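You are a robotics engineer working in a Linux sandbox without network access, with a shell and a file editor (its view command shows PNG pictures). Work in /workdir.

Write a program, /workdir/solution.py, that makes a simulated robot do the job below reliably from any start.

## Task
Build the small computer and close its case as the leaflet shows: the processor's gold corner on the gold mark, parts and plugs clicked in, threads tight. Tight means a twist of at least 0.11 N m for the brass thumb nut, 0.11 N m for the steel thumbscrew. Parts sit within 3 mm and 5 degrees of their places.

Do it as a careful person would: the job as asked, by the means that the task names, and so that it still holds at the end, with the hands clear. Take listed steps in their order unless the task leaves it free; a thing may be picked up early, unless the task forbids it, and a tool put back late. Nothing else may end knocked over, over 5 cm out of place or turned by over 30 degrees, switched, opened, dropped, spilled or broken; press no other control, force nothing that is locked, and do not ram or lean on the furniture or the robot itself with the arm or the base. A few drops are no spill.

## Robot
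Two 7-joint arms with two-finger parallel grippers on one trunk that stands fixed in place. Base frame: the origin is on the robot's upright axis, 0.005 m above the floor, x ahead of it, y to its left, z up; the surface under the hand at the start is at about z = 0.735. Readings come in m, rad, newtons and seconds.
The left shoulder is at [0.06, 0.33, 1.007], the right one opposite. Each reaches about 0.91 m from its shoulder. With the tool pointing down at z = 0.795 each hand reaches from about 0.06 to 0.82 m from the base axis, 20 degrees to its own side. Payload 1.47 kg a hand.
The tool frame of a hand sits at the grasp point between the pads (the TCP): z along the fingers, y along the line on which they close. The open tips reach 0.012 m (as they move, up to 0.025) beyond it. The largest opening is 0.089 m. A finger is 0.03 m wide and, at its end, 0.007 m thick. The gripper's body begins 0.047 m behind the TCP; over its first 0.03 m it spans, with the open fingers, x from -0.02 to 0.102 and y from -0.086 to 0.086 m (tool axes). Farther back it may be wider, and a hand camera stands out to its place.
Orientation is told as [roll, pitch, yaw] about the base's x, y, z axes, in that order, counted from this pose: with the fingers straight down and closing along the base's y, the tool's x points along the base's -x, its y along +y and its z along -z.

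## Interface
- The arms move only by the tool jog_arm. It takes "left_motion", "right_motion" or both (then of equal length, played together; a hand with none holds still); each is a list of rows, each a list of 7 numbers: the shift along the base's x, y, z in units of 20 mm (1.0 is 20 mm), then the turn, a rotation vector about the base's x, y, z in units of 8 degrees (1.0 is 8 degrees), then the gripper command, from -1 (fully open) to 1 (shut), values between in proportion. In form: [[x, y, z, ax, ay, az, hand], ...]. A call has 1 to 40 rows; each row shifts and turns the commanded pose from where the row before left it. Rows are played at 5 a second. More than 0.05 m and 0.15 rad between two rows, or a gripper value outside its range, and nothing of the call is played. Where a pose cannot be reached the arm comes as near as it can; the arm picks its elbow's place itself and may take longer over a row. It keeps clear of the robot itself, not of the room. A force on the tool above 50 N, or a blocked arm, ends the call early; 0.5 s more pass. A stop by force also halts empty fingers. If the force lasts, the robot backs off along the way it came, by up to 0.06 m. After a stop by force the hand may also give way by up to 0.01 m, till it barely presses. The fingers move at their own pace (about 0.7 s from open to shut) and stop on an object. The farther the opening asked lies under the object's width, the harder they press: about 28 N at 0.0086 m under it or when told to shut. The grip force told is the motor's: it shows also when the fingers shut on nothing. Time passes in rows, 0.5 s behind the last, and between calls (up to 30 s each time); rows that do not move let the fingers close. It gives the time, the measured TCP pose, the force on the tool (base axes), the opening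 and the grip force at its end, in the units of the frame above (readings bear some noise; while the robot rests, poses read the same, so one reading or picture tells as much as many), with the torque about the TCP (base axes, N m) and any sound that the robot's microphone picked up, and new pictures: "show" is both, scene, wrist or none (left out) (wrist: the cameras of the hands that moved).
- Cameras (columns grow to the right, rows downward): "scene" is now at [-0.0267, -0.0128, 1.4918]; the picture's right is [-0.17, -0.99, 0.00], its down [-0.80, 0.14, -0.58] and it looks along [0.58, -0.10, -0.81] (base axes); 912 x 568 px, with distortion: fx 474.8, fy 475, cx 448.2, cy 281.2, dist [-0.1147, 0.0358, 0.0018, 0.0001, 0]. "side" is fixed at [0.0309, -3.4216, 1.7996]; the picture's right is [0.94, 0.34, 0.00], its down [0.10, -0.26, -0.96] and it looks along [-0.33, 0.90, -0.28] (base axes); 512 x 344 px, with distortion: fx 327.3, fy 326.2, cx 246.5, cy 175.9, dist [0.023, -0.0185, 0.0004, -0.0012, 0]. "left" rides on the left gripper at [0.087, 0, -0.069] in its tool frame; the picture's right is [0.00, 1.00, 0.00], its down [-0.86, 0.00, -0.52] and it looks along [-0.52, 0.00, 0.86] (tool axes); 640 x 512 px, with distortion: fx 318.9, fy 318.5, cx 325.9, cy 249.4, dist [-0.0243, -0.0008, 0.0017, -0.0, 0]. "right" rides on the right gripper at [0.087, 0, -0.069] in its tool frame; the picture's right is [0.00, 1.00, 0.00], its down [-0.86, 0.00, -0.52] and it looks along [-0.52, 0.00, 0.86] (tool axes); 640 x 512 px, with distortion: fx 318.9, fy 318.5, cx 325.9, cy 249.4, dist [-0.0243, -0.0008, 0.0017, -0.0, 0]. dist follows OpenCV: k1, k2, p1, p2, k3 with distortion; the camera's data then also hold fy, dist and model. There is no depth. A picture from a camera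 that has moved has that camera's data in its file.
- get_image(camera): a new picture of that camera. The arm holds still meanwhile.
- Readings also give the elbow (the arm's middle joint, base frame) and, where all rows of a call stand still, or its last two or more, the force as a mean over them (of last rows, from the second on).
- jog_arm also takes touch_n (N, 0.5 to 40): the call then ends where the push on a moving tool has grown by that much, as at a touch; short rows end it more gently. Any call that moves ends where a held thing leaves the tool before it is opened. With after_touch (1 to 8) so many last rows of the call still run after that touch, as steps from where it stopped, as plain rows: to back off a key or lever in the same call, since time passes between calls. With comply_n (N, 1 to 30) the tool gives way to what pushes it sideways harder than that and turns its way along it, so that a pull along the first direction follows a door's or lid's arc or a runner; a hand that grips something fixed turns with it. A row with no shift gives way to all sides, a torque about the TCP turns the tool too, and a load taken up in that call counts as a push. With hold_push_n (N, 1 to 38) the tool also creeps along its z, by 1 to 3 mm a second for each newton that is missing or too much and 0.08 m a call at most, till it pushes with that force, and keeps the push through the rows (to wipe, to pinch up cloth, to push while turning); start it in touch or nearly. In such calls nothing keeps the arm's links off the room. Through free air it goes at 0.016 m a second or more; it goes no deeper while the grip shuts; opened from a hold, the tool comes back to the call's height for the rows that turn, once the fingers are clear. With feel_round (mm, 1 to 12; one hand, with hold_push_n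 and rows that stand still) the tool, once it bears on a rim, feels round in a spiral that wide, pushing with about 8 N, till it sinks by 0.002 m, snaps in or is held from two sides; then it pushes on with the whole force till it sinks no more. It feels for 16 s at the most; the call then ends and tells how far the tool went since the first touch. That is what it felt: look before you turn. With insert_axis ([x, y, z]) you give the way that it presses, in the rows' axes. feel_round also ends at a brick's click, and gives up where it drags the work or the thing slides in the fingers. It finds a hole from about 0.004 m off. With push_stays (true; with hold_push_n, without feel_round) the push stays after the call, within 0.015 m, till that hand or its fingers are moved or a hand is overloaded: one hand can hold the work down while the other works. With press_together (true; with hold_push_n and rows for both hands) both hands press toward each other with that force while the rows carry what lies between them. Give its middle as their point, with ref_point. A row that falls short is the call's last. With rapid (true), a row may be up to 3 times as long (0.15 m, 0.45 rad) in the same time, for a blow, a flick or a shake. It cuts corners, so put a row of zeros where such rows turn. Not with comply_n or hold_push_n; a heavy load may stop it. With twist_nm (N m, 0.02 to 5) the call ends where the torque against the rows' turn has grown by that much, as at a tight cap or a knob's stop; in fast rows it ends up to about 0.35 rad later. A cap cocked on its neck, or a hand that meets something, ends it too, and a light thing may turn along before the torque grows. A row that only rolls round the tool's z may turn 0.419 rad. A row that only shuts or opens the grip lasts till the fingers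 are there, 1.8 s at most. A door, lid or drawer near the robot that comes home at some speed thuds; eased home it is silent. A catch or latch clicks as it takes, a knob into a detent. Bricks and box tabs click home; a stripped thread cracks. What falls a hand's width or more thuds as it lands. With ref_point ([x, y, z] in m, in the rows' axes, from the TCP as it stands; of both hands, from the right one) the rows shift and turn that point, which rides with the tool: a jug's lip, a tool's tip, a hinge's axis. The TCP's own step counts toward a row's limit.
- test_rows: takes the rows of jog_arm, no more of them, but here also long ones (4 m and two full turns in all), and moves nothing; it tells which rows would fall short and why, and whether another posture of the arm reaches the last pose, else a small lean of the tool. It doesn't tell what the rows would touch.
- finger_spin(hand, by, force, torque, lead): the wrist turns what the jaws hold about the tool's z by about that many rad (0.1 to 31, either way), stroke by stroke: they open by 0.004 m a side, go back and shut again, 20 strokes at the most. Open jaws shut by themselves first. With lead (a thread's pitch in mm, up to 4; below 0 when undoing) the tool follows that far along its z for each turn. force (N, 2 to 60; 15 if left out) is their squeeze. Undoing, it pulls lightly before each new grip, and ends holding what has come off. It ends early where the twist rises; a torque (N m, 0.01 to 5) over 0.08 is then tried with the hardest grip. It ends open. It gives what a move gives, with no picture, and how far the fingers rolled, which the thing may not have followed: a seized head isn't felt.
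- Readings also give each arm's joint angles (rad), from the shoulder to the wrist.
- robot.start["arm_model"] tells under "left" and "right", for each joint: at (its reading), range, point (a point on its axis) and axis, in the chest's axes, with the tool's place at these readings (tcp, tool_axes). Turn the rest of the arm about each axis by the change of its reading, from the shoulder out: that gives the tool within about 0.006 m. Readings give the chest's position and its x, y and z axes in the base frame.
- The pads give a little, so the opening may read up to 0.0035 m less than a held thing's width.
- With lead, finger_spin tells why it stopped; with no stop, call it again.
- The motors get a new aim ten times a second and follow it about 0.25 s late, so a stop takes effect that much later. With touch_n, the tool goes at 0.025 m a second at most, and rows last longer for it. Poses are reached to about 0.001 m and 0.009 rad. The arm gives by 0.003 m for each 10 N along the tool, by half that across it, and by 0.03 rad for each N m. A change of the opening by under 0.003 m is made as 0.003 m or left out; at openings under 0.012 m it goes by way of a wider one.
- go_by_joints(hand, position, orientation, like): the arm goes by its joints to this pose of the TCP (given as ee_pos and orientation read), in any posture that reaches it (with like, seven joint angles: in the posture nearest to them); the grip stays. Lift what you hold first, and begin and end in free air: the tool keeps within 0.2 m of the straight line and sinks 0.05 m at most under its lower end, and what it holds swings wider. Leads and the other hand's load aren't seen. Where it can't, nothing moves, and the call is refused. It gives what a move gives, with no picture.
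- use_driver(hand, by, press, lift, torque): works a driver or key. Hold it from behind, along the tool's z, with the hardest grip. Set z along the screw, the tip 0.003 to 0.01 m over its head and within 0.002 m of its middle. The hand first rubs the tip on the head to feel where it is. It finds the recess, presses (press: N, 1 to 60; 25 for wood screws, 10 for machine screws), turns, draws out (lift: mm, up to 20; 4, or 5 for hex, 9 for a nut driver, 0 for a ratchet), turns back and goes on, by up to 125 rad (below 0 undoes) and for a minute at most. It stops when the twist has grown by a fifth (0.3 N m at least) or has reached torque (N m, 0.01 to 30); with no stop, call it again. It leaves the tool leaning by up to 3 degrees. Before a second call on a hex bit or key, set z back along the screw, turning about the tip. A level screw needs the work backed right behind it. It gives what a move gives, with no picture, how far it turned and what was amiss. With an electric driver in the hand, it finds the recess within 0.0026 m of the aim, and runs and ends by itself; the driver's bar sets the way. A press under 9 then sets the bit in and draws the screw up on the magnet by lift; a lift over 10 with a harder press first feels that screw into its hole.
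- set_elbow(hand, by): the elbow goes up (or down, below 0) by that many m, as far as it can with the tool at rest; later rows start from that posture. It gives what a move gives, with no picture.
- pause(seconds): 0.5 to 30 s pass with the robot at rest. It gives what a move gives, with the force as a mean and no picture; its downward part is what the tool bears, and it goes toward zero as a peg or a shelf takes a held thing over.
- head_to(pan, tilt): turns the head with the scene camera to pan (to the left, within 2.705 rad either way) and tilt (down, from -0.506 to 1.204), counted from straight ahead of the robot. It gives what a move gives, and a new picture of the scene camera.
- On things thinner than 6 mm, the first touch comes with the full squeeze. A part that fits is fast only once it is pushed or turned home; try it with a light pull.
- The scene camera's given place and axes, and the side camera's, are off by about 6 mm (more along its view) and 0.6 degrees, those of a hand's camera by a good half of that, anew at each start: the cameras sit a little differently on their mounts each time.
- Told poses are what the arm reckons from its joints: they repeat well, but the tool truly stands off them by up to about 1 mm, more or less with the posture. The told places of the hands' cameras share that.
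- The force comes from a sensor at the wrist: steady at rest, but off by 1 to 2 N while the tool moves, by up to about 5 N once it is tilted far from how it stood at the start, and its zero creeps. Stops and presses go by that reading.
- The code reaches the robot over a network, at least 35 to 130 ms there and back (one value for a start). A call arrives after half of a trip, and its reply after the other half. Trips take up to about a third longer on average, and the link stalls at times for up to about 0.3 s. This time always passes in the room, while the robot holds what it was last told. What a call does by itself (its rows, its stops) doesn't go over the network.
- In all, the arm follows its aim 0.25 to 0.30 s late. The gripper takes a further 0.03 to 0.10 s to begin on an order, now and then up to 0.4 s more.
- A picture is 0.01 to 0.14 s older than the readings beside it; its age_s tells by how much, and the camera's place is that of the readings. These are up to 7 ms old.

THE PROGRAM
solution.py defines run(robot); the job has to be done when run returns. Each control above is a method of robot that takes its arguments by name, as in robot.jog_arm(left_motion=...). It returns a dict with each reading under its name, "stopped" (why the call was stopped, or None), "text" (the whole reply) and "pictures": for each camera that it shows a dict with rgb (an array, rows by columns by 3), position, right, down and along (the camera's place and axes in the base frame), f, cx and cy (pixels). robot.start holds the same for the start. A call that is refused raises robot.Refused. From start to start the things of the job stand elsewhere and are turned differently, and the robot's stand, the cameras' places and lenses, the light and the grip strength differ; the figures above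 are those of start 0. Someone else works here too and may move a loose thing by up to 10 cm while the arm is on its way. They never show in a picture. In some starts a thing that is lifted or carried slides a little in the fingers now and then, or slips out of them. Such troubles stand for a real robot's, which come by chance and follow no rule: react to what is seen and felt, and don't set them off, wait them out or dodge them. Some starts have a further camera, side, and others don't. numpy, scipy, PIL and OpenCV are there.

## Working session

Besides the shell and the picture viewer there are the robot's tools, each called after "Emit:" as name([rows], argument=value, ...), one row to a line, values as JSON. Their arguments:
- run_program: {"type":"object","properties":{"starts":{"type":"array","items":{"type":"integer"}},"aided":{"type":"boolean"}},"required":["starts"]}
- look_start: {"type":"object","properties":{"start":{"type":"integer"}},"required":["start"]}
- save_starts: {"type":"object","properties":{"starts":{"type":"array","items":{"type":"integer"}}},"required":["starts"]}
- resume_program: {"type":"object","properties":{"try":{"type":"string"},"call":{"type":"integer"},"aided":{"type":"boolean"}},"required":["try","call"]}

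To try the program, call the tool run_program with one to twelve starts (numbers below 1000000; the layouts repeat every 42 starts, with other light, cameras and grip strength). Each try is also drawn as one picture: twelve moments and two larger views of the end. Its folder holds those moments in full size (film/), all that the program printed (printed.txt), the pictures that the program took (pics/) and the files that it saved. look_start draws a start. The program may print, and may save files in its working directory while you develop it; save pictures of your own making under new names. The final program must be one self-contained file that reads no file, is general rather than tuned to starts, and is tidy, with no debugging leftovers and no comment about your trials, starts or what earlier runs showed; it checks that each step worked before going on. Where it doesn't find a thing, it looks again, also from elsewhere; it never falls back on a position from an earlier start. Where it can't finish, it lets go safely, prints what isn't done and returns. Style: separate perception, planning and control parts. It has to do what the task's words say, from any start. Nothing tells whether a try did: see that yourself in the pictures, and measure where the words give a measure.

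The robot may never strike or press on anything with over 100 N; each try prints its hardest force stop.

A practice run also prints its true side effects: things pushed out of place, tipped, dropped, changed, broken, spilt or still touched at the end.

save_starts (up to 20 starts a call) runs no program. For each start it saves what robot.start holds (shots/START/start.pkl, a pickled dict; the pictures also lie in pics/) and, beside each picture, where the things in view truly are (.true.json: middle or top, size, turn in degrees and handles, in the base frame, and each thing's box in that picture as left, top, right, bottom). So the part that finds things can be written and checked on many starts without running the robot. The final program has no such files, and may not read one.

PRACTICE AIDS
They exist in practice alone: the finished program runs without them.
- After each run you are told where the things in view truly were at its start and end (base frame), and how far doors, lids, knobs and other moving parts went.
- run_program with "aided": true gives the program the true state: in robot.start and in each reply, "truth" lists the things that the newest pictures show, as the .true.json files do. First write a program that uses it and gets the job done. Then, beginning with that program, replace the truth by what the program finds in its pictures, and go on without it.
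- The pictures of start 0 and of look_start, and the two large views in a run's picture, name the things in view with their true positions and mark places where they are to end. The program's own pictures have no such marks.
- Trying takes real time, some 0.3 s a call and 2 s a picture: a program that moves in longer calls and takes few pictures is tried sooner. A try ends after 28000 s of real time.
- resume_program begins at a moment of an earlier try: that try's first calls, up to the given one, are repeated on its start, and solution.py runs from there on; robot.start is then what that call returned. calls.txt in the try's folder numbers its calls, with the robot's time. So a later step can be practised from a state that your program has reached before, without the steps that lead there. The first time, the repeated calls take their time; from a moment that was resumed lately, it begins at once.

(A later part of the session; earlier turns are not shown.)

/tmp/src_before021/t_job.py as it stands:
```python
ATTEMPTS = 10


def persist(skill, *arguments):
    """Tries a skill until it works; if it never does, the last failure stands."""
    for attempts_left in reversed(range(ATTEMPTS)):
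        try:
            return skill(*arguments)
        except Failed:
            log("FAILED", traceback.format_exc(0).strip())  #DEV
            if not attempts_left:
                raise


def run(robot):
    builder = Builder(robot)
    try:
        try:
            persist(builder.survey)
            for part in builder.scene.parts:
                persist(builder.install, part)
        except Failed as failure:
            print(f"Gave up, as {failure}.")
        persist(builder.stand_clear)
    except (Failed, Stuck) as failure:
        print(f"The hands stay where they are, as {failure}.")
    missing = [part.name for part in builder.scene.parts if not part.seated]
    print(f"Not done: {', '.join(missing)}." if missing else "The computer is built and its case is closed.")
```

```bash
cd /workdir && cat src/s_skills.py
```

```text
LEEWAY = 1.8 * MM  # how well the height of a held part is known
TIGHT = 0.16       # N m
LEAD_PULL = 8      # N, the most that a plug may pull on its lead
LEAST_STROKES, MOST_STROKES = 6, 60
CASE_GRIP, CASE_DRAW = pinch((-112, -25, 19), -Z, X, 2)[0], 0.037
BOARD_TOUCH = pinch((-78, 35, BOARD_TOP), -Z, Y, 0)[0]
CELL_ROLLS = [20 * DEG] * 22  # the round cell clicks in only one way up
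WIDE_STATIONS = (-0.15, -0.5), (0.15, -0.17), (0.15, 0.17), (-0.15, 0.5)  # camera places, as shares of its height
CLOSE_STATIONS = (-0.1, -0.2), (-0.1, 0.2), (0.2, 0)


@dataclass
class Overview:
    """A hand's views of the bench from when a part still lay at a pose."""
    part: Part = None
    T: np.ndarray = None
    hand: Hand = None
    views: list = ()
    lifted: bool = False


class Builder:
    """The skills of the two hands. Each one checks its result and raises Failed if that is amiss."""

    def __init__(self, robot):
        readings = dict(robot.start)
        self.hands = [Hand(robot, side, readings) for side in ("left", "right")]
        self.scene = Scene(parts_in_order())
        self.planner = Planner(self.scene, self.hands)
        self.search_distances = itertools.cycle((0.38, 0.3, 0.5))
        self.overview, self.case_drawn = Overview(), False

    def look(self, hand):
        return hand.look(self.planner.partner(hand))

    def look_at_case(self, *hands):
        """A view by each hand, with the arms' errors taken out by the look of the case."""
        views = [self.look(hand) for hand in hands]
        for hand, view, change in zip(hands, views, self.scene.anchor(views)):
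            hand.correct(change)
            view.correct(change)
        return views

    def rise(self, hand):
        """Lifts a hand until it is clear of everything."""
        clear = self.planner.way_up(hand)
        if gap(clear, hand.aim)[0] > 0:
            hand.glide(clear, rest=0)

    def go(self, hand, *poses):
        """Brings a hand to the first pose from above, in a posture that suits the later ones too."""
        self.rise(hand)
        if not self.planner.partner(hand).part:
            self.park(self.planner.partner(hand))
        route = self.planner.route(hand, poses)
        if not route:
            self.park(hand)
            route = self.planner.route(hand, poses)
        if not route:
            self.planner.failures.append((hand, poses[:2][-1]))
            raise Failed(f"the {hand.side} arm has no free way")
        hand.swing(*route)
        if gap(hand.aim, poses[0])[0] > 0.003:
            hand.glide(poses[0])

    def carry(self, hand, goal, then):
        """Takes the held part to a goal, from where the tool will go on through other poses."""
        self.park(self.planner.partner(hand))
        way = self.planner.carrying(hand.part, hand.part.T, goal)
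        if not way:
            return self.go(hand, goal @ hand.grip.T, *then)
        hand.glide(*(T @ hand.grip.T for T in way), pace=0.08, **({} if hand.part.meeting is None else {"touch_n": LEAD_PULL}))

    def is_parked(self, hand):
        return gap(hand.T, self.planner.parking(hand))[0] < 0.03

    def park(self, hand):
        if not self.is_parked(hand):
            self.rise(hand)
            hand.swing(*self.planner.route(hand, [self.planner.parking(hand)]) or ())

    def prepare_to_view(self, hand):
        self.park(self.planner.partner(hand))
        self.rise(hand)
        hand.set_opening(0)

    def view_from(self, hand, target, sights):
        """A view from the first of some sights that the hand gets to, in a list that is empty if it gets to none."""
        self.rise(hand)
        route = self.planner.route_to_see(hand, target, sights)
        hand.swing(*route)
        return [self.look(hand)] if route else []

    def view_from_above(self, hand, target, distance):
        sights = [(bearing(180, tilt), distance + further, [bearing(side)])
                  for further in (0, 0.06) for tilt in (0, 15, 30) for side in (0, -50, 50)]
        return self.view_from(hand, target, sights)

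    def view_bench(self, hand, distance=0.45):
        """Views of the hand's half of the bench."""
        self.prepare_to_view(hand)
        inner, outer = (0.1, 0.4) if hand.side == "left" else (-0.16, -0.42)
        return [view for x, y in ((-0.17, outer), (0.14, outer), (0.19, inner), (-0.17, inner))
                for view in self.view_from_above(hand, apply(self.scene.case.T, (x, y, 0)), distance)]

    def view_case(self, hand):
        """Views of the case from all sides."""
        yaw, side, views = yaw_of(self.scene.case.T) / DEG, 1 if hand.side == "left" else -1, []
        for azimuth, tilt, toward in ((180, 30, 60), (90, 30, 0), (0, 15, 0), (-90, 15, -90), (150, 30, -135)):
            sights = [(bearing(yaw + side * azimuth, tilt * share), distance, [bearing(yaw + side * toward * share)])
                      for share in (1, 0.6) for distance in (0.27, 0.31, 0.35, 0.39)]
            views += self.view_from(hand, apply(self.scene.case.T, (0, 0.02, 0.02)), sights)
        return views

    def view_touching(self, hand):
        """A view of the case while the finger tips touch its board: it ties the camera to the fingers."""
        T = self.scene.case.T @ BOARD_TOUCH.T
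        self.go(hand, backward(T, 0.012), T)
        touched = hand.touch(-Z * 0.02, 2.5, 0.006)
        view = self.look(hand)
        view.touch = apply(hand.T, Z * tip_reach(0)) if touched else None
        return view

    def survey(self):
        """Finds the case, calibrates both cameras on it and finds everything else."""
        left, scene = self.hands[0], self.scene
        self.park(self.hands[1])
        left.set_opening(0)
        if not any(scene.find_case(self.view_from_above(left, np.array((x, y, BENCH_HEIGHT)), 0.45))
                   for x, y in ((0.52, 0.05), (0.6, -0.05), (0.42, 0), (0.55, 0.15))):
            raise Failed("the case was not found")
        views = [view for hand in self.hands for view in self.view_bench(hand) + self.view_case(hand)]
        if not scene.calibrate(views, (7, 7, 8), (0.3, 0.3, 2)):
            raise Failed("the cameras could not be calibrated")
        if not scene.find_fixtures(views):
            views += [view for hand in self.hands for view in self.view_bench(hand, 0.55)]
            if not scene.find_fixtures(views):
                raise Failed("the hood or a holder was not found")
        scene.calibrate(views + [self.view_touching(hand) for hand in self.hands[::-1]], 1.5, 0.2)
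        for part in sorted(scene.parts, key=lambda part: -np.prod(part.bounds.half)):
            if part.T is None:
                scene.find(part, views)
            elif part.shape is PROCESSOR:
                scene.orient(part, views)

    def view_round(self, point, height, stations=CLOSE_STATIONS, hand=None):
        """Views from stations above and round a place on the bench, by the nearer hand unless one is named."""
        hand = hand or self.hands[int(point[1] < 0)]
        self.prepare_to_view(hand)
        return [view for place in point[:2] + height * np.array(stations)
                for view in self.view_from_above(hand, np.r_[place, self.scene.level], height)]

    def take_overview(self, hand, part):
        """Looks at the bench before a part is first lifted, so that the part can be traced if it falls."""
        last = self.overview
        if part is self.scene.hood:
            self.overview = Overview()
        elif last.part is not part or not last.lifted and np.any(np.greater(gap(last.T, part.T), (0.006, 0.2))):
            views = self.view_round((part.centre + self.scene.case.centre) / 2, 0.45, WIDE_STATIONS, hand)
            self.overview = Overview(part, part.T, hand, views)

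    def find_in(self, part, views, trace=None):
        """Finds a part in some views, after a closer look if they leave a doubt; tells whether it was found."""
        merit = self.scene.find(part, views, trace)
        if LEAST_MERIT < merit < SURE_MERIT:
            merit = self.scene.find(part, views + self.view_round(part.centre, 0.24 + part.size), trace)
        return merit > LEAST_MERIT

    def track_down(self, part):
        """Looks for a part where the bench has changed since the overview; tells whether it was found."""
        hand, pairs = self.overview.hand, []
        self.prepare_to_view(hand)
        for earlier in self.overview.views:
            route = self.planner.reach(hand).route(hand.joints, earlier.joints, hand.trail)
            if route:
                hand.swing(*route)
                pairs.append((self.look(hand), earlier))
        trace = Trace(part, self.overview.T, pairs, self.scene.bench.placed, self.scene.scenery(part))
        views = [view for view, _ in pairs] + [view for spot in trace.spots for view in self.view_round(spot, 0.28 + part.size)]
        note_trace(self, part, pairs, views)  #DEV
        return self.find_in(part, views, trace)

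    def search(self, part, views=()):
        """Looks for a part that is not where it was thought to be: by its trace, round that place, then all over the bench."""
        part.home, part.origin = part.home or part.origin, None
        scene, views = self.scene, list(views)
        if self.overview.part is part and self.overview.lifted and self.track_down(part):
            return
        if part.T is not None:
            views += self.view_round(part.centre, 0.33 + part.size)
            if part is scene.hood and not part.home and scene.find_near(part, [flat_pose(*part.T[:2, 3], scene.level, yaw_of(part.T))], 90, views):
                part.astray = False
                return
            if scene.find(part, views) > SURE_MERIT:
                return
        distance = next(self.search_distances)
        part.astray = not self.find_in(part, views + [view for hand in self.hands for view in self.view_bench(hand, distance)])
        if part.astray:
            part.misses.clear()
            raise Failed(f"the {part.name} was not found")

    def back_off(self, hand, part, reason):
        """Gives up a grasp, and notes that it failed."""
        self.planner.failures.append((hand, hand.aim))
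        part.misses.append(part.T)
        part.astray = True
        hand.jog([backward(hand.aim, APPROACH)], touch_n=7)
        raise Failed(reason)

    def grasp(self, stance, part):
        """Goes in along the fingers, shuts them and checks that they hold the part."""
        hand, T = stance.hand, stance.tool(part.T)
        hand.glide(stance.tool(part.T, 0.035), rest=0)
        for deeper in (0, 0.002):
            if hand.touch((stance.tool(part.T, -deeper) - hand.aim)[:3, 3], 6, 0.02) and gap(hand.T, T)[0] > 0.003:
                self.back_off(hand, part, "the fingers met something")
            hand.set_opening(0)
            if max(-0.004, MM - stance.grip.width) < hand.width - stance.grip.width < 0.002:
                break
            hand.set_opening(stance.opening)
        else:
            self.back_off(hand, part, "the fingers missed it")
        centred = twist_between(T, hand.T) * (1, 0, 1, 0, 1, 0)
        hand.part, hand.grip, hand.fumbles = part, Grip(twisted(stance.grip.T, centred), stance.grip.width), 0
        part.origin, part.home = part.home, None

    def lift(self, hand, height):
        """Lifts the held part with a light pull. If it does not come, it is on its thread already or else it is let go."""
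        part, low = hand.part, hand.aim
        part.engaged = False
        if hand.jog([shift(z=height) @ low], touch_n=14)["stopped"]:
            hand.jog([low], pace=0.03)
            part.engaged = part.pitch and self.scene.is_in_place(part, 0.008, 0.4)
            if not part.engaged:
                hand.let_go(min(hand.width + 0.008, WIDEST))
                self.back_off(hand, part, f"the {part.name} is caught")

    def pick(self, part, plan):
        """Picks a part up after a close look, in the stance that `plan` gives; tells that stance."""
        views = []
        for least_support, leeway in ((0.46, 0.004), (0.42, 0.004), (0, 0.006), (0, 0.012)):
            if part.T is None or part.astray:
                self.search(part, views)
            stance, planned = plan(), part.T
            if stance is None:
                part.astray = True
                part.misses.append(part.T)
                if not part.home and part is not self.scene.hood:
                    self.drag(part)
                raise Failed(f"the fingers have no room to take the {part.name}")
            hand, T = stance.hand, stance.tool(part.T)
            log("  pick", hand.side, [*part.grips, *part.spare_grips, stance.grip].index(stance.grip), "cost %.2f width %.1f open %.1f" % (stance.cost, stance.grip.width * 1e3, stance.opening * 1e3), pp(T))  #DEV
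            self.take_overview(hand, part)
            self.rise(hand)
            hand.set_opening(stance.opening)
            self.go(hand, backward(T, APPROACH), T, *stance.later)
            views = [self.look(hand)]
            part.astray = self.scene.follow_resting(part, views) <= least_support * (not part.home)
            if not part.astray and np.all(np.less(gap(planned, part.T), (leeway, 0.15))):
                self.grasp(stance, part)
                self.overview.lifted = True
                self.lift(hand, 0.01 if stance.later else 0.03)
                return stance
        raise Failed(f"it could not be told where the {part.name} lies")

    def lay_down(self, hand):
        """Lowers the held part until it touches, and lets it go."""
        hand.touch(-Z * 0.25, 2.5, 0.008)
        hand.let_go(min(hand.grip.width + 0.014, WIDEST))
        hand.jog([backward(hand.aim, APPROACH)], touch_n=7)

    def set_aside(self, hand):
        """Lays the held part down in a free place on the bench, a plug in its berth, or else where it is."""
        part, planner, case = hand.part, self.planner, self.scene.case.T
        if planner.is_free(part):
            self.rise(hand)
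            T = planner.free_place(hand)
            if T is not None:
                self.go(hand, shift(z=0.015) @ T @ hand.grip.T, T @ hand.grip.T)
        elif part.meeting is not None:
            way = planner.carrying(part, part.T, case @ part.meeting) if gap(part.T, case @ part.berth)[0] > 0.03 else []
            way += [shift(z=0.008) @ case @ part.berth] * planner.can_lay(hand, case @ part.berth)
            hand.jog([T @ hand.grip.T for T in way], touch_n=LEAD_PULL)
        log("  set aside", pp(hand.T))  #DEV
        self.lay_down(hand)
        part.astray, part.origin = True, None

    def drag(self, part):
        """Drags a loose part toward the open, with the finger tips pressed lightly on its top."""
        stance = self.planner.dragging(part)
        if stance:
            hand, T = stance.hand, stance.tool(part.T)
            step = (stance.later[0] - T)[:3, 3]
            log("  nudge", hand.side, pp(T), step * 1e3)  #DEV
            self.rise(hand)
            hand.set_opening(0)
            self.go(hand, backward(T, 0.02), T, *stance.later)
< truncated lines 298-327 >
...    if other.T is None or other.astray:
                self.search(other)
            if scene.is_behind_case(other) and not (self.case_drawn or hood.seated) and planner.picking_cost(other, hood.T) > DESPERATE_COST:
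                self.draw_case()
            if part is hood:
                cost = planner.picking_cost(other, scene.case.T @ hood.seat)
                if cost > SET_ASIDE_COST + 1 or cost > CRAMPED_COST and cost > planner.picking_cost(other, hood.T) + 1:
                    any_grip = dict.fromkeys(planner.costs_to_seat(other), 0)
                    self.set_aside(self.pick(other, lambda: planner.picking(other, any_grip)).hand)
            elif not hood.seated and hood.placed.distance(part.T[:3, 3]) < 0.12:
                if planner.picking_cost(part, hood.T) > max(CRAMPED_COST - 1, planner.picking_cost(part, shift(y=-1) @ hood.T) + 1):
                    stance = self.pick(hood, planner.hood_removal)
                    stance.hand.glide(*stance.later, pace=0.08)
                    self.lay_down(stance.hand)

    def see_held(self, hand, views):
        """Finds how the part sits in the fingers, if the views show that; the cell mirrors its surroundings and cannot be told there."""
        if hand.part.shape is not CELL:
            self.scene.follow(hand.part, views, (1, 0.4, 1), (0.5, 2, 0.5), hand.T @ shift(z=0.015))
        if hand.part.shape is MEMORY and len(views) > 1:
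            self.scene.orient(hand.part, views, 2)
        hand.grip = Grip(inverse(hand.part.T) @ hand.T, hand.grip.width)

    def hand_over(self, giver, costs):
        """Passes the held part to the other hand, or sets it aside if that cannot take it."""
        part, taker = giver.part, self.planner.partner(giver)
        self.see_held(giver, [self.look(giver)])
        takings = sorted(self.planner.takings(part, giver, giver.grip, costs), key=lambda taking: taking.cost)[:6]
        meetings = [(*self.planner.meeting(giver, taking), taking) for taking in takings]
        meeting, cost, taking = min(meetings, key=lambda option: option[1] + option[2].cost, default=(None, np.inf, None))
        if not np.isfinite(cost):
            self.set_aside(giver)
            return self.planner.failures.append((giver, giver.aim))
        log("  hand over", (*part.grips, *part.spare_grips).index(taking.grip), "cost %.2f + %.2f" % (taking.cost, cost), pp(meeting @ giver.grip.T), pp(taking.tool(meeting)))  #DEV
        self.carry(giver, meeting, [meeting @ giver.grip.backed(APPROACH)])
        self.rise(taker)
        taker.set_opening(taking.opening)
        later = self.planner.carrying(part, part.T, self.scene.case.T @ part.seat)
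        self.go(taker, taking.tool(part.T, 0.035) @ shift(z=-0.075), *map(taking.tool, [part.T, *later]))
        taker.glide(taking.tool(part.T, 0.035))
        if part.shape is not CELL:
            self.scene.follow(part, [self.look(taker)], 1.2, 1.5)
        self.grasp(taking, part)
        giver.let_go(min(giver.grip.width + GIVING_SLACK, WIDEST))
        giver.jog([backward(giver.aim, 2 * APPROACH)])
        if part.shape is PROCESSOR:
            self.scene.orient(part, [self.look(taker)])
            taker.grip = Grip(inverse(part.T) @ taker.T, taker.grip.width)

    def line_up(self, hand, place):
        """Brings the held part close over its place in the case, as both cameras see it."""
        part, watcher = hand.part, self.planner.partner(hand)
        self.rise(watcher)
        watcher.set_opening(0)
        watcher.swing(*self.planner.route_to_watch(hand))
        log("  watch", "NOWATCH" * int(self.is_parked(watcher)))  #DEV
        for _ in range(3):
            self.see_held(hand, self.look_at_case(hand, watcher))
            error = twist_between(self.scene.case.T @ place, part.T)
            log("  over seat", tw(self.scene.case.T @ place, part.T))  #DEV
            if gap(self.scene.case.T @ place, part.T)[1] > 45 * DEG:
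                raise Failed(f"the {part.name} is held the wrong way round")
            if np.hypot(*error[:2]) < 0.003 and np.linalg.norm(error[3:5]) < 3 * DEG:
                break
            hand.glide(shift(z=part.depth + HOVER) @ self.scene.case.T @ place @ hand.grip.T)
        hand.glide(shift(z=part.depth + 0.002) @ self.scene.case.T @ place @ hand.grip.T, pace=0.02, rest=2)

    def lower(self, hand, seat, zero):
        """Lowers the held part until it rests in its seat. Where it sticks it is wiggled ever wider; past the rim it is also pushed."""
        part, home = hand.part, seat @ hand.grip.T
        rim, floor = home[2, 3] + part.depth - LEEWAY, home[2, 3] + part.rest + part.drop + LEEWAY
        lowest, free = np.inf, True
        for radius in np.array((0, 0.6, 1.2, 1.8, 2.6)) * MM:
            if radius:
                hand.wiggle(shift(z=(hand.T - home)[2, 3]) @ home, radius)
                free, lowest = hand.T[2, 3] < lowest - 0.8 * MM, min(lowest, hand.T[2, 3])
                log("  wiggled %.1f" % (radius * 1e3), tw(seat, part.T), hand._reading("moment"))  #DEV
                hand.ease()
            if free and lowest > floor:
                hand.touch(Z * ((home - hand.T)[2, 3] - 0.003), 3, 0.006 + part.depth / 20)
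                lowest = min(lowest, hand.T[2, 3])
                log("  down?", tw(seat, part.T))  #DEV
            if part.clicks and lowest < rim + MM * bool(radius):
                lowest = min(lowest, self.press(hand, zero, home[2, 3] - 0.002, 22))
            if hand.clicked or lowest < floor and (radius > MM or lowest < rim and part.meeting is None):
                return
        hand.glide(shift(z=part.depth + HOVER) @ home, pace=0.03)
        raise Failed(f"the {part.name} did not go into its seat")

    def press(self, hand, zero, floor, most):
        """Presses down, harder step by step, until there is a click or the tool has sunk to a height; tells how low it got."""
        force = 7
        while force <= most and not hand.clicked and hand.T[2, 3] > floor:
            before = hand.T[2, 3]
            hand.bear_down(force, zero)
            log("    pressed", force, hand.force - zero, hand._reading("moment"), "sank %.1f" % ((before - hand.T[2, 3]) * 1e3), "over floor %.1f" % ((hand.T[2, 3] - floor) * 1e3), hand.clicked)  #DEV
            force += 5 * (hand.T[2, 3] > before - 1.2 * MM)
        lowest = hand.T[2, 3]
        hand.ease()
        return lowest

    def roll(self, hand, seat, angle):
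        """Turns the cell by an angle in its holder."""
        middle = seat @ shift(*hand.part.middle)
        upright = min((seat @ grip.T for grip in hand.part.grips[2:]), key=lambda T: gap(T, hand.T)[1])
        back, forth = (middle @ turn(X * side * angle / 2) @ inverse(middle) @ upright for side in (-1, 1))
        hand.set_opening(0.012)
        hand.glide(back, rest=0)
        if not hand.clicked:
            hand.set_opening(0)
            hand.glide(shift(z=0.004) @ back, shift(z=0.004) @ forth)

    def click_in(self, hand, seat, zero):
        """Presses the held part home and tells whether it clicked. If not, it must rest squarely and be fit for a press on its top."""
        part = hand.part
        for angle in itertools.takewhile(lambda _: not hand.clicked, [0] + CELL_ROLLS * (part.shape is CELL)):
            if angle:
                self.roll(hand, seat, angle)
            self.press(hand, zero, hand.T[2, 3] - 0.006, part.most)
        if not hand.clicked:
            part.T = resting = shift(z=part.rest) @ seat
            self.see_held(hand, [self.look(each) for each in self.hands])
            if not part.presses or np.any(np.greater(gap(resting, part.T), (0.0025, 3.5 * DEG))):
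                hand.touch(Z * part.depth, 5, 0.01)
                hand.ease()
                if not hand.clicked:
                    raise Failed(f"the {part.name} did not click in")
        return hand.clicked

    def withdraw(self, hand, part):
        """Lifts the opened fingers off a part. A plug's lead may hang on them, so they first slide out from under it."""
        if part.meeting is None:
            return hand.glide(shift(z=0.04) @ hand.aim, pace=0.05)
        low = hand.aim
        for x, y in ((-20, 0), (-35, 0), (-35, -6), (10, 0), (-45, 0)):
            hand.jog([shift(*self.scene.case.T[:3, :3] @ (x, y, 3) * MM) @ low], touch_n=7)
            if not hand.touch(Z * 0.06, 4, 0.025):
                return
            hand.jog([shift(z=low[2, 3] - hand.aim[2, 3]) @ hand.aim], touch_n=7)
        raise Stuck("the lead is caught on the fingers")

    def press_home(self, part):
        """Clicks in a part that rests in its seat, with the finger tips on its top; tells whether it clicked."""
        stance = self.planner.pressing(part)
        if stance is None:
            return False
        hand, T = stance.hand, stance.tool(self.scene.case.T @ part.seat)
        self.rise(hand)
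        hand.set_opening(stance.grip.width)
        self.go(hand, shift(z=0.012) @ T, T)
        zero, hand.clicked = hand.force, False
        hand.touch(-Z * 0.015, 3, 0.01)
        log("  top at", tw(T, hand.T))  #DEV
        if (hand.T - T)[2, 3] < part.rest + 2 * LEEWAY:
            self.press(hand, zero, hand.T[2, 3] - 0.007, part.most)
        hand.glide(shift(z=0.03) @ hand.aim, pace=0.05)
        return hand.clicked

    def screw_down(self, hand, seat):
        """Starts the thread, then turns stroke by stroke with a new grip on its axis; tells whether it ran down and ended tight."""
        part, start, angles = hand.part, hand.part.T, np.linspace(0, STROKE, 15)
        self.park(self.planner.partner(hand))
        hand.jog([hand.loaded(start @ turn(-Z * angle) @ hand.grip.T, 3 * Z) for angle in angles])
        hand.ease()
        log("  started", tw(seat, part.T))  #DEV
        axes = [facing(seat[:3, 2], side * hand.T[:3, 0], seat[:3, 3]) for side in (1, -1)]
        axis, grip = min(itertools.product(axes, part.grips), key=lambda pair: gap(pair[0] @ pair[1].T, hand.T)[1] + 0.01 * pair[1].cost)
        arc, stops = [axis @ turn(Z * angle) @ grip.T for angle in angles], []
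        log("  centre by", tw(hand.T, arc[0]))  #DEV
        while len(stops) < MOST_STROKES and stops[-2:] != [True, True]:
            hand.set_opening(grip.width + 0.008)
            hand.glide(*(T for T in arc if gap(T, arc[-1])[1] < gap(hand.T, arc[-1])[1]), rest=0)
            hand.set_opening(0)
            m0 = hand._reading("moment")  #DEV
            stops.append(hand.jog(arc[-2::-1], rest=0, twist_nm=TIGHT)["short"])
            log("  stroke", len(stops), stops[-1], "turned %.2f" % gap(hand.T, arc[-1])[1], "F", hand.force, "M", m0, hand._reading("moment") - m0)  #DEV
            if len(stops) == LEAST_STROKES:
                hand.grip = Grip(inverse(shift(z=(start - seat)[2, 3]) @ axis) @ hand.T, grip.width)
                if not hand.touch(Z * 0.008, 4, 0.01):
                    raise Failed(f"the {part.name} did not take its thread")
                hand.jog([arc[0]], pace=0.03)
        hand.let_go(grip.width + 0.008)
        return LEAST_STROKES * (not part.engaged) < len(stops) < MOST_STROKES

    def check_seat(self, part, place):
        """Whether a part that was let go is seen to lie in its place."""
        views = self.look_at_case(*(hand for hand in self.hands if not self.is_parked(hand)))
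        part.T = self.scene.case.T @ place
        support = self.scene.follow(part, views, 1, 1)
        if part.shape is PROCESSOR:
            self.scene.orient(part, views)
        log("  RESULT", part.name, tw(self.scene.case.T @ place, part.T))  #DEV
        return support > 0.4 and self.scene.is_in_place(part)

    def put_in(self, stance):
        """Sets the held part into its seat, fastens it there and checks that."""
        hand, part, case = stance.hand, stance.hand.part, self.scene.case
        place = part.seat @ stance.twin
        log("  seat", "cost %.2f open %.1f" % (stance.cost, stance.opening * 1e3), pp(case.T @ place @ hand.grip.T))  #DEV
        if not part.engaged:
            self.carry(hand, shift(z=part.depth + HOVER) @ case.T @ place, [stance.tool(case.T @ part.seat), *stance.later])
            self.line_up(hand, place)
        seat, zero, hand.clicked, part.origin = case.T @ place, hand.force, False, ("case", shift(z=part.rest / 2) @ place)
        if not part.engaged:
            self.lower(hand, seat, zero)
        log("  FELT", part.name, tw(seat, part.T))  #DEV
        part.seated = self.screw_down(hand, seat) if part.pitch else part.clicks and self.click_in(hand, seat, zero)
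        hand.let_go(min(stance.opening, hand.grip.width + 0.012))
        self.withdraw(hand, part)
        in_place = self.check_seat(part, place)
        if not part.rest:
            part.seated = in_place
        elif part.clicks and not hand.clicked:
            part.seated = False
            part.seated = self.press_home(part)
        if not part.seated:
            part.astray = True
            raise Failed(f"the {part.name} is not fast in its seat")
        self.park(self.planner.partner(hand))

    def take_stock(self, part):
        """Makes sure of what the hands hold after a failure, and of where a part is."""
        for hand in self.hands:
            if hand.part:
                hand.fumbles += 1
                hand.set_opening(0)
                self.lift(hand, 0.01)
            if hand.part and (hand.part is not part or hand.fumbles > 2 and self.planner.is_free(part)):
                self.set_aside(hand)
        if any(hand.part for hand in self.hands):
            part.astray = False
        elif not part.seated and (part.T is None or part.astray):
            self.search(part)
            part.seated = not part.rest and self.scene.is_in_place(part)

    def bring_in(self, part):
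        """Takes a part to its seat, from where it lies or from the hand that has it."""
        if not any(hand.part for hand in self.hands):
            self.make_room(part)
        costs = self.planner.costs_to_seat(part)
        for _ in range(5):
            hand = next((hand for hand in self.hands if hand.part), None) or self.pick(part, lambda: self.planner.picking(part, costs)).hand
            stance = self.planner.seating(part, hand, hand.grip)
            if stance:
                return self.put_in(stance)
            self.hand_over(hand, costs)
        raise Failed(f"no grip was found that can seat the {part.name}")

    def install(self, part):
        self.take_stock(part)
        if not part.seated:
            self.bring_in(part)
        part.home, part.astray = ("case", self.scene.nearest_place(part)), False
        self.scene.move(self.scene.case, self.scene.case.T)
        self.planner.failures.clear()

    def stand_clear(self):
        """Lays down whatever is still held and takes both hands away."""
        for hand in self.hands:
            if hand.part:
                self.set_aside(hand)
        for hand in self.hands:
            self.park(hand)
```

```bash
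cd /workdir && sed -n 292,332p src/s_skills.py; cat src/t_job.py
```

```text
            hand, T = stance.hand, stance.tool(part.T)
            step = (stance.later[0] - T)[:3, 3]
            log("  nudge", hand.side, pp(T), step * 1e3)  #DEV
            self.rise(hand)
            hand.set_opening(0)
            self.go(hand, backward(T, 0.02), T, *stance.later)
            zero = hand.force
            if hand.touch(T[:3, 2] * 0.026, 2.5, 0.01):
                hand.bear_down(4, zero)
                hand.touch(step, 8, 0.02)
                part.T = shift(*step) @ part.T
            hand.jog([backward(hand.aim, APPROACH)], touch_n=7)

    def draw_case(self):
        """Slides the case a little toward the robot, by its front wall."""
        hand, case = self.hands[1], self.scene.case
        T, self.case_drawn, self.overview = case.T @ CASE_GRIP.T, True, Overview()
        log("  draw case")  #DEV
        self.rise(hand)
        hand.set_opening(0.014)
        self.go(hand, backward(T, 0.035), T)
        self.look_at_case(hand)
        if not hand.touch((T - hand.aim)[:3, 3], 6, 0.02):
            hand.set_opening(0)
            hand.jog([case.T @ shift(x=-CASE_DRAW) @ CASE_GRIP.T], pace=0.02)
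            hand.ease()
            self.scene.move(case, case.T @ shift(x=(hand.T - T)[:3, 3] @ case.T[:3, 0]))
            hand.set_opening(0.014)
        hand.glide(backward(hand.aim, APPROACH))
        self.scene.follow(case, self.view_case(hand), (2, 2, 0), (0, 0, 0.7))

    def make_room(self, part):
        """Moves the case or the hood if it stands too close to a part, and the screws if they would lie too close to the closed case."""
        scene, planner, hood = self.scene, self.planner, self.scene.hood
        for other in scene.parts[-2:] if part is hood else [part]:
            if other.T is None or other.astray:
                self.search(other)
            if scene.is_behind_case(other) and not (self.case_drawn or hood.seated) and planner.picking_cost(other, hood.T) > DESPERATE_COST:
                self.draw_case()
            if part is hood:
                cost = planner.picking_cost(other, scene.case.T @ hood.seat)
ATTEMPTS = 12
SETBACKS = Failed, ValueError, IndexError, cv2.error  # the last three come of views that show nothing of use


def persist(skill, *arguments):
    """Tries a skill until it works; if it never does, the last failure stands."""
    for attempts_left in reversed(range(ATTEMPTS)):
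        try:
            return skill(*arguments)
        except SETBACKS:
            log("FAILED", traceback.format_exc(0 if isinstance(sys.exc_info()[1], Failed) else 9).strip())  #DEV
            if not attempts_left:
                raise


def run(robot):
    builder = Builder(robot)
    try:
        try:
            persist(builder.survey)
            for part in builder.scene.parts:
                persist(builder.install, part)
        except SETBACKS as failure:
            print(f"Gave up, as {failure}.")
        persist(builder.stand_clear)
    except (*SETBACKS, Stuck) as failure:
        print(f"The hands stay where they are, as {failure}.")
    missing = [part.name for part in builder.scene.parts if not part.seated]
    print(f"Not done: {', '.join(missing)}." if missing else "The computer is built and its case is closed.")
```

```bash
cd /workdir && cat src/n_grasps.py
```

```text
APPROACH = 0.055
HOVER = 0.008
HAND_OVER_COST, SET_ASIDE_COST = 3.0, 11.0
CRAMPED_COST, DESPERATE_COST = 9.0, 15.0
STROKE = 1.6  # rad of one turning stroke on a thread
HOOD_LIFT, HOOD_TURNING_PLACE = 0.14, (0.56, -0.33)
GIVING_SLACK, TAKING_SLACK = 0.012, 0.018


@dataclass(eq=False)
class Stance:
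    """How a hand stands to a part, and the opening that leaves its fingers room there."""
    hand: "Hand"
    grip: Grip
    twin: np.ndarray
    opening: float
    cost: float
    later: list = ()

    def tool(self, part_pose, back=0.0):
        return part_pose @ self.twin @ self.grip.backed(back)


def cheapest(stances):
    return min((stance for stance in stances if np.isfinite(stance.cost)), key=lambda stance: stance.cost, default=None)


def backward(T, distance):
    return T @ shift(z=-distance)


def upward(T, distance):
    return shift(z=1.3 * distance) @ T


def finger_room(poses, width, scenery):
    """The opening for a grip that passes through some tool poses, and a cost that grows as the room shrinks."""
    scenery = scenery[np.linalg.norm(scenery.centre - poses[0][:3, 3], axis=1) < scenery.radius + 0.3]

    def free(opening, nudge=np.eye(4)):
        return all(gripper_shape(min(opening, WIDEST)).at(nudge @ T).clearance(scenery, 0.002) > 0.2 * MM for T in poses)

    slacks = list(itertools.takewhile(lambda slack: free(width + slack), np.array((0, 3, 5, 8, 12, 18, 26)) * MM))
    if len(slacks) < 2:
        return WIDEST, np.inf
    sideways = unit(np.cross(poses[0][:3, 1], Z))
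    blocked = sum(not free(width + slacks[-1] / 2, shift(*sideways * step * MM)) for step in (-4, -1.5, 1.5, 4))
    return min(width + min(slacks[-1], MM + 0.65 * slacks[-1]), WIDEST), 0.15 * (7 - len(slacks)) ** 2 + 0.5 * blocked ** 2


def waists(part):
    """Places where a part as it lies has two opposite faces side by side: the middle, the way across and the width."""
    shape, up, found = part.shape[part.shape.hard], part.T[2, :3], {}
    for i in np.argsort(-np.prod(shape.half, 1))[:3]:
        R, half, centre = shape.R[i], shape.half[i], shape.centre[i]
        closings = list(R.T)
        if shape.round[i]:
            level = unit(np.cross(R[:, 2], up + 0.01 * R[:, 0]))
            closings[:2] = axis_rotations(R[:, 2], np.array((0, -12, 12, -24, 24, -60, 60, 90)) * DEG) @ level
        top, along = centre + up * (0.999 - shape[[i]].cast(centre + up, -up[None])[0]), R[:, half.argmax()] * half.max()
        places = [centre, top] + [centre + share * along for share in (-0.7, 0.7) if half.max() > 0.012]
        for closing, place in itertools.product((way for way in closings if abs(way @ up) < 0.55), places):
            (near, _, facing_near), (far, _, facing_far) = (shape.cast(place + side * closing, -side * closing[None]) for side in (1, -1))
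            if min(facing_near[0] @ closing, -facing_far[0] @ closing) > 0.98 and 2 - near[0] - far[0] < WIDEST - 0.01:
                middle = place + closing * (far - near) / 2
                found[tuple(np.r_[middle * 400, np.abs(closing) * 20, closing @ up * 20].round())] = middle, closing, 2 - near[0] - far[0]
    return found.values()


def loose_grips(part, scenery):
    """Grips from above that have room on a part as it lies, with the deepest bite for each way of standing to it."""
    up = part.T[2, :3]
    scenery = scenery[np.linalg.norm(scenery.centre - part.T[:3, 3], axis=1) < scenery.radius + 0.25].at(inverse(part.T))
    for (middle, closing, width), lean, aside in itertools.product(waists(part), (0, -0.25, 0.25, -0.45, 0.45, -0.65, 0.65), (0, -12, 12)):
        along = unit(closing * (closing @ up) - up + lean * np.cross(closing, up))
        lever = np.linalg.norm(np.cross(middle - part.middle, up))
        for bite in (14, 8, 4, 2.5, 1.5):
            tips = middle / MM + bite * along + aside * np.cross(closing, along)
            grips = [grip for grip in pinch(tips, along, closing, round(width / MM, 1), 3 / min(bite, 15 - abs(aside)) + 30 * lever + abs(lean))
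                     if all(gripper_shape(grip.width + slack).at(grip.T).clearance(scenery, 0.002) > 0.2 * MM for slack in (3 * MM, 0))]
            if grips and gripper_shape(grips[0].width + 1.5 * MM).at(grips[0].T).clearance(part.shape, 0.002) > 0.5 * MM:
                yield from grips
                break


@functools.lru_cache(200)
def second_grips(part, grip):
    """The grips that have room on a part beside a first one: each with its twin, its opening and a cost for little room."""
    def swept(width, slack):
        opened = gripper_shape(min(width + slack, WIDEST))
        return Shape.join([gripper_shape(width), opened, opened.at(shift(z=-0.025))])

    holding, found = swept(grip.width, GIVING_SLACK).at(grip.T), []
    for new in (*part.grips, *part.spare_grips):
        taking = swept(new.width, TAKING_SLACK).at(new.T)
        for twin in (twin for twin in part.twins if (twin @ new.T)[:3, 2] @ grip.T[:3, 2] < 0.3):
            room = taking.at(twin).clearance(holding, 0.005)
            if room > -0.5 * MM:
                found.append((new, twin, min(new.width + TAKING_SLACK, WIDEST), 4 * max(0, 1.5 - room / MM) - 50 * room))
    return found


class Planner:
    """Chooses grips, viewpoints and routes for the hands as they stand in the scene."""

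    def __init__(self, scene, hands):
        self.scene, self.hands = scene, hands
        self.failures = []  # the hands and tool poses at which a step went wrong
        self.parked = {hand: Reach(hand.kinematics, scene.obstacles()).posture([self.parking(hand)])[0] for hand in hands}

    @staticmethod
    def parking(hand):
        return facing(-Z, X, (0.4, 0.34 if hand.side == "left" else -0.43, 1.13))

    def partner(self, hand):
        return self.hands[hand is self.hands[0]]

    def blame(self, hand, T):
        """A cost that makes a hand stand otherwise where a step has gone wrong before."""
        return sum(1 + (gap(T, tool)[1] < 0.1) for other, tool in self.failures if other is hand and gap(T, tool)[0] < 0.12)

    def reach(self, hand, partner_joints=None, without=None, hands_meet=False, load=None):
        partner = self.partner(hand)
        places, radii = Reach(partner.kinematics, None, load=partner.load).balls(partner.joints if partner_joints is None else partner_joints)
        count = len(partner.kinematics.ball_radii if hands_meet else radii)
        return Reach(hand.kinematics, self.scene.obstacles(hand.part, without), (places[:, :count], radii[:count]), load or hand.load)

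    def route(self, hand, poses):
        """Postures that lead to above the first pose, in a posture that suits them all; None if there are none."""
        reach = self.reach(hand, hands_meet=bool(self.partner(hand).part))
        joints, cost = reach.posture([reach.above(poses[0]), *poses], hand.joints)
        return self.reach(hand).route(hand.joints, joints, hand.trail) if np.isfinite(cost) else None

    def is_free(self, part):
        """Whether a part can be swung about with the arm."""
        return part.meeting is None and part is not self.scene.hood and not part.engaged

    def carrying(self, part, start, end):
        """The poses through which a plug or the hood is carried straight; none for parts that swing with the arm."""
        if part.meeting is not None:
            return [shift(*self.scene.case.T[:3, :3] @ part.detour * MM) @ halfway(start, end), end]
        if part is not self.scene.hood:
            return []
        height, yaw = self.scene.level + HOOD_LIFT, wrap(yaw_of(end) - yaw_of(start))
        turning = [flat_pose(*HOOD_TURNING_PLACE, height, yaw_of(start) + angle) for angle in np.linspace(0, yaw, 6)]
        nearer = shift(*self.scene.case.T[:3, 0] * min(0, 0.62 - start[0, 3])) @ start
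        return [shift(z=0.04) @ start] + [shift(z=height - T[2, 3]) @ T for T in (nearer, *turning, end)] + [end]

    def stances(self, part, part_pose, hand, grip, way_out, carried=(), twins=None):
        """A stance for each twin of a part at a pose; `way_out` gives the tool's pose before or after."""
        scenery = self.scene.finger_obstacles(part)
        load = None if grip in part.presses else part.bounds.at(inverse(grip.T))
        reach = self.reach(hand, self.parked[self.partner(hand)], part, load=load)
        for twin in twins or part.twins:
            T, *later = (pose @ twin @ grip.T for pose in (part_pose, *carried))
            if T[2, 2] < -0.3:
                opening, cost = finger_room([T, way_out(T, 0.02), way_out(T, APPROACH), *later], grip.width, scenery)
                if np.isfinite(cost):
                    cost += reach.posture([reach.above(way_out(T, APPROACH)), T, *later])[1]
                    yield Stance(hand, grip, twin, opening, cost + self.blame(hand, T) + 0.1 * grip.cost, later)

    def seating(self, part, hand, grip):
        """The best stance for setting a part into its seat with a grip."""
        if part.pitch and (grip.T[2, 2] > -0.87 or abs(grip.T[2, 1]) > 0.1):
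            return None
        seat = self.scene.case.T @ shift(z=part.drop) @ part.seat
        further = [seat @ turn(-Z * STROKE * share) for share in (0.5, 1) if part.pitch]
        if part.meeting is not None and not hand.part:
            further = self.carrying(part, seat, self.scene.case.T @ part.meeting)
        return cheapest(self.stances(part, seat, hand, grip, upward, further))

    def pressing(self, part):
        """The best stance for pressing on the top of a part that rests in its seat."""
        return cheapest(stance for hand, grip in itertools.product(self.hands, part.presses)
                        for stance in self.stances(part, self.scene.case.T @ part.seat, hand, grip, upward))

    def can_lay(self, hand, T):
        """Whether the hand can bring its part to a pose from above."""
        return bool(cheapest(self.stances(hand.part, shift(z=0.002) @ T, hand, hand.grip, upward, twins=hand.part.twins[:1])))

    def free_place(self, hand):
        """A pose at which the held part touches the bench in a free place, or None. It is turned otherwise after each failure."""
        part, scene = hand.part, self.scene
        spots = apply(scene.case.T, [(x, y, 0.02) for x in np.arange(-0.17, 0.16, 0.03) for y in np.arange(-0.5, 0.52, 0.03)])
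        room = scene.scenery(part, scene.bench).distance(spots) - part.size
        attitude = hand.aim if hand.aim[2, 2] < -0.7 else facing(-Z, X)
        for spot in spots[np.argsort(0.05 * np.linalg.norm(spots - hand.aim[:3, 3], axis=1) - np.minimum(room, 0.06))[:40]]:
            for way in turns(4):
                lying = pose((turn(Z * len(self.failures)) @ way @ attitude)[:3, :3], spot) @ inverse(hand.grip.T)
                lowest = Shape.join([part.shape, gripper_shape(hand.grip.width).at(hand.grip.T)]).at(lying).corners()[:, 2].min()
                lying = shift(z=scene.level - lowest) @ lying
                if self.can_lay(hand, lying):
                    return lying
        return None

    def takings(self, part, giver, grip, costs):
        """The stances in which the other hand can take a part from a grip, with the costs from there on."""
        taker = self.partner(giver)
        if part.meeting is not None and giver.side == "left":
            return []
        return [Stance(taker, new, twin, opening, HAND_OVER_COST + new.cost + costs[taker, new] + cost)
                for new, twin, opening, cost in second_grips(part, grip) if np.isfinite(costs[taker, new])]

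    def costs_to_seat(self, part):
        """For each hand and grip, the cost of getting the part seated from there, by hand-overs if need be."""
        costs = {}
        for hand, grip in itertools.product(self.hands, (*part.grips, *part.spare_grips)):
            seating = self.seating(part, hand, grip) if grip in part.grips else None
            costs[hand, grip] = seating.cost if seating else np.inf
        for _ in range(2 if part.spare_grips else 0):
            costs = {key: min([cost, *(stance.cost for stance in self.takings(part, *key, costs))]) for key, cost in costs.items()}
        return costs

    def picking(self, part, costs):
        """The stance in which to pick a part up: with its own grips if they have room, else with any that has."""
        def rated(hand, grip, onward, twins):
            for stance in self.stances(part, part.T, hand, grip, backward, carried, twins):
                stance.cost += grip.cost + onward + 3 * abs(stance.tool(part.T)[2, 1])
                yield stance

        carried = self.carrying(part, part.T, self.scene.case.T @ (part.seat if part.meeting is None else part.meeting))
        twins = CELL_TURNS if part.shape is CELL and not part.home else part.twins
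        best = cheapest(stance for key, cost in costs.items() if np.isfinite(cost) for stance in rated(*key, cost, twins))
        if part is self.scene.hood or best and best.cost < (SET_ASIDE_COST + 2 if carried else CRAMPED_COST - 1):
            return best
        scenery = self.scene.finger_obstacles(part)
        grips = sorted(loose_grips(part, scenery), key=lambda grip: grip.cost + finger_room([part.T @ grip.T], grip.width, scenery)[1])
        loose = (stance for grip in grips for hand in self.hands for stance in rated(hand, grip, 1, part.twins[:1]) if np.isfinite(stance.cost))
        for count, stance in enumerate(itertools.islice(loose, 720 // len(part.twins))):
            if not best or stance.cost < best.cost:
                ways = [self.seating(part, stance.hand, stance.grip), *self.takings(part, stance.hand, stance.grip, costs)]
                stance.cost += min([SET_ASIDE_COST - 1, *(way.cost for way in ways if way)])
                best = cheapest([stance, best or stance])
            if count > 60 and best.cost < CRAMPED_COST:
                break
        return best

    def dragging(self, part):
        """The stance for dragging a part by its top, a little way to where it has more room."""
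        scene, placed = self.scene, part.placed
        scenery, points = scene.scenery(part, scene.bench), placed.inner_points(100)[0]
        length = max(part.T[:3, :3].T * part.bounds.half.T * (1, 1, 0), key=np.linalg.norm)
        overlap = min(0, placed.clearance(scenery)) - 2.5 * MM

        def is_open(step):
            return (scene.bench.placed.distance(np.r_[(part.centre + 2 * step)[:2], scene.level]) < MM
                    and all(placed.at(shift(*share * step)).clearance(scenery) > overlap for share in (0.25, 0.5, 0.75, 1)))

        steps = [distance * way[:3, :3] @ unit(length) for distance in (0.045, 0.02) for way in turns(16)]
        steps.sort(key=lambda step: -np.minimum(scenery.distance(points + step + 0.012 * Z), 0.04).mean())
        places = [part.centre + share * length for share in (0, -0.5, 0.5)]
        tops = [place + Z * (1 - min(2, *placed.cast(place + Z, -Z[None])[0])) for place in places]
        for step, top in itertools.product(filter(is_open, steps), (top for top in tops if top[2] > scene.level)):
            frame = inverse(part.T) @ facing(Z, step, top)
            grips = [Grip(frame @ grip.T, 0, 10 * grip.cost) for closing in (X, Y) for grip in top_pinch(0 * Z, closing, 0)]
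            stance = cheapest(stance for hand, grip in itertools.product(self.hands, grips)
                              for stance in self.stances(part, part.T, hand, grip, backward, [shift(*step) @ part.T], part.twins[:1]))
            if stance:
                return stance
        return None

    def picking_cost(self, part, hood_pose):
        """What it would cost to pick a part up and seat it if the hood stood at that pose."""
        hood = self.scene.hood
        hood.T, actual = hood_pose, hood.T
        stance, hood.T = self.picking(part, self.costs_to_seat(part)), actual
        return stance.cost if stance else np.inf

    def hood_removal(self):
        """The stance for taking the hood to a free place well to the right of the case."""
        hood, scenery = self.scene.hood, self.scene.scenery(self.scene.hood, self.scene.bench)
        places = [self.scene.case.T @ flat_pose(x, y, 0, yaw * DEG)
                  for x, y, yaw in itertools.product((0, 0.05, -0.05, 0.1, 0.16), (-0.43, -0.47, -0.39), (-90, 90))]
        free = [shift(z=0.012) @ T for T in places if HOOD[:1].at(T).clearance(scenery) > 0.015]
        return cheapest(stance for T in free[:6] for grip in hood.grips
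                        for stance in self.stances(hood, hood.T, self.hands[1], grip, backward, self.carrying(hood, hood.T, T)))

    def way_up(self, hand):
        """The pose above a hand at which it is clear of everything: drawn toward the shoulder if it is out of reach."""
        reach, inward = self.reach(hand), unit((hand.kinematics.shoulder - hand.aim[:3, 3]) * (1, 1, 0))
        poses = (reach.above(shift(*inward * distance) @ hand.aim) for distance in (0, 0.015, 0.03, 0.06))
        return next((T for T in poses if len(hand.kinematics.postures(T))), hand.aim)

    def meeting_poses(self, giver, taken, reach):
        """Poses in free air at which the held part could pass to a second tool pose in its frame, each with a cost."""
        given = giver.grip.T
        spread = facing(unit(given[:3, 2] - taken[:3, 2]), given[:3, 2] + taken[:3, 2] + 0.01 * given[:3, 0], giver.part.middle)
        toward_taker = facing(-Y if giver.side == "left" else Y, -Z) @ inverse(spread)
        rolls = (0, -35, 35) if given[:3, 2] @ taken[:3, 2] > -0.9 else (0, -90, 90, 180)
        for (y, cost), yaw, roll in itertools.product(((0.2, 0), (0.08, 0.3)), (0, -35, 35), rolls):
            T = shift(*apply(self.scene.case.T, (-0.05, y, 0.06))) @ turn(Z * yaw * DEG) @ turn(Y * roll * DEG) @ toward_taker
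            T = max((reach.above(T @ tool) @ inverse(tool) for tool in (given, taken)), key=lambda raised: raised[2, 3])
            yield T, cost + 4 * (T[2, 3] - self.scene.level)

    def meeting(self, giver, taking):
        """The pose at which a part is best handed over, and its cost."""
        part, taken, case = giver.part, taking.tool(np.eye(4)), self.scene.case.T
        alone, best = Reach(giver.kinematics, self.scene.obstacles(part), load=giver.load), (None, np.inf)
        for T, surcharge in self.meeting_poses(giver, taken, alone) if part.meeting is None else [(case @ part.meeting, 0)]:
            joints, cost = alone.posture([T @ giver.grip.T, backward(T @ giver.grip.T, APPROACH)], giver.joints)
            cost += surcharge + self.blame(giver, T @ giver.grip.T) + self.blame(taking.hand, T @ taken)
            if cost < best[1]:
                beside, before = self.reach(taking.hand, joints, part, hands_meet=True), backward(T @ taken, 2 * APPROACH)
                way = [beside.above(before), before, *(later @ taken for later in (T, *self.carrying(part, T, case @ part.seat)))]
                best = min(best, (T, cost + beside.posture(way)[1]), key=lambda option: option[1])
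        return best

    def route_to_see(self, hand, target, sights):
        """A route to the first of some sights of a target (direction, distance, camera sides) that the hand can get to."""
        partner = self.partner(hand)
        raised = Reach(partner.kinematics, self.scene.obstacles()).posture([shift(z=0.04) @ partner.aim], partner.joints, 20)[0]
        reach = self.reach(hand, None if raised is None else np.array([partner.joints, raised]))
        for direction, distance, sides in sights:
            poses = [T for T in (tool_to_see(target, direction, distance, side) for side in sides) if reach.hand_room(T) > 0.022]
            joints, cost, T = min(((*reach.posture([T], hand.joints), T) for T in poses), key=lambda option: option[1], default=(0, np.inf, 0))
            if cost < 1.3 and reach.room(joints).min() > 0.018:
                route = reach.route(hand.joints, joints, hand.trail, roundabout=False)
                if route:
                    return route
        return []

    def route_to_watch(self, holder):
        """A route to where the other hand's camera best tells where a held part is."""
        part, hand = holder.part, self.partner(holder)
        foot = part.T @ shift(z=part.depth / 2)
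        scenery = Shape.join([self.scene.scenery(part), gripper_shape(holder.width).at(holder.T)])
        target, nearest = apply(part.T, part.middle * (1, 1, 0.5)), 0.19 + part.size

        def information(camera):
            edges = Edges(View.imagined(camera), part.placed, scenery, 3 + 30 * part.size)
            J = edges.jacobian(foot) * np.repeat((MM, DEG), 3) * edges.weight[:, None]
            return J.T @ J

        def doubt(direction):
            variances = np.diag(np.linalg.inv(known + information(facing(-direction, Z, target + direction * nearest))))
            crossing = max(0, (unit(holder.kinematics.shoulder - target) - unit(hand.kinematics.shoulder - target)) @ direction)
            return variances @ (1, 1, 0.3, 0.1, 0.1, 0) * (1 + 6 * crossing)

        known = information(holder.T @ CAMERA_ON_TOOL) + np.eye(6)
        directions = [bearing(azimuth, tilt) for azimuth in range(0, 360, 30) for tilt in (40, 58)]
        sights = [(value * (nearest + further) ** 2, direction, nearest + further)
                  for direction, value in zip(directions, map(doubt, directions)) for further in (0, 0.04, 0.09)]
        return self.route_to_see(hand, target, [(direction, distance, [side * unit(np.cross(Z, direction)) - Z for side in (0, -1, 1, -9, 9)])
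                                                for _, direction, distance in sorted(sights, key=lambda sight: sight[0])])
```

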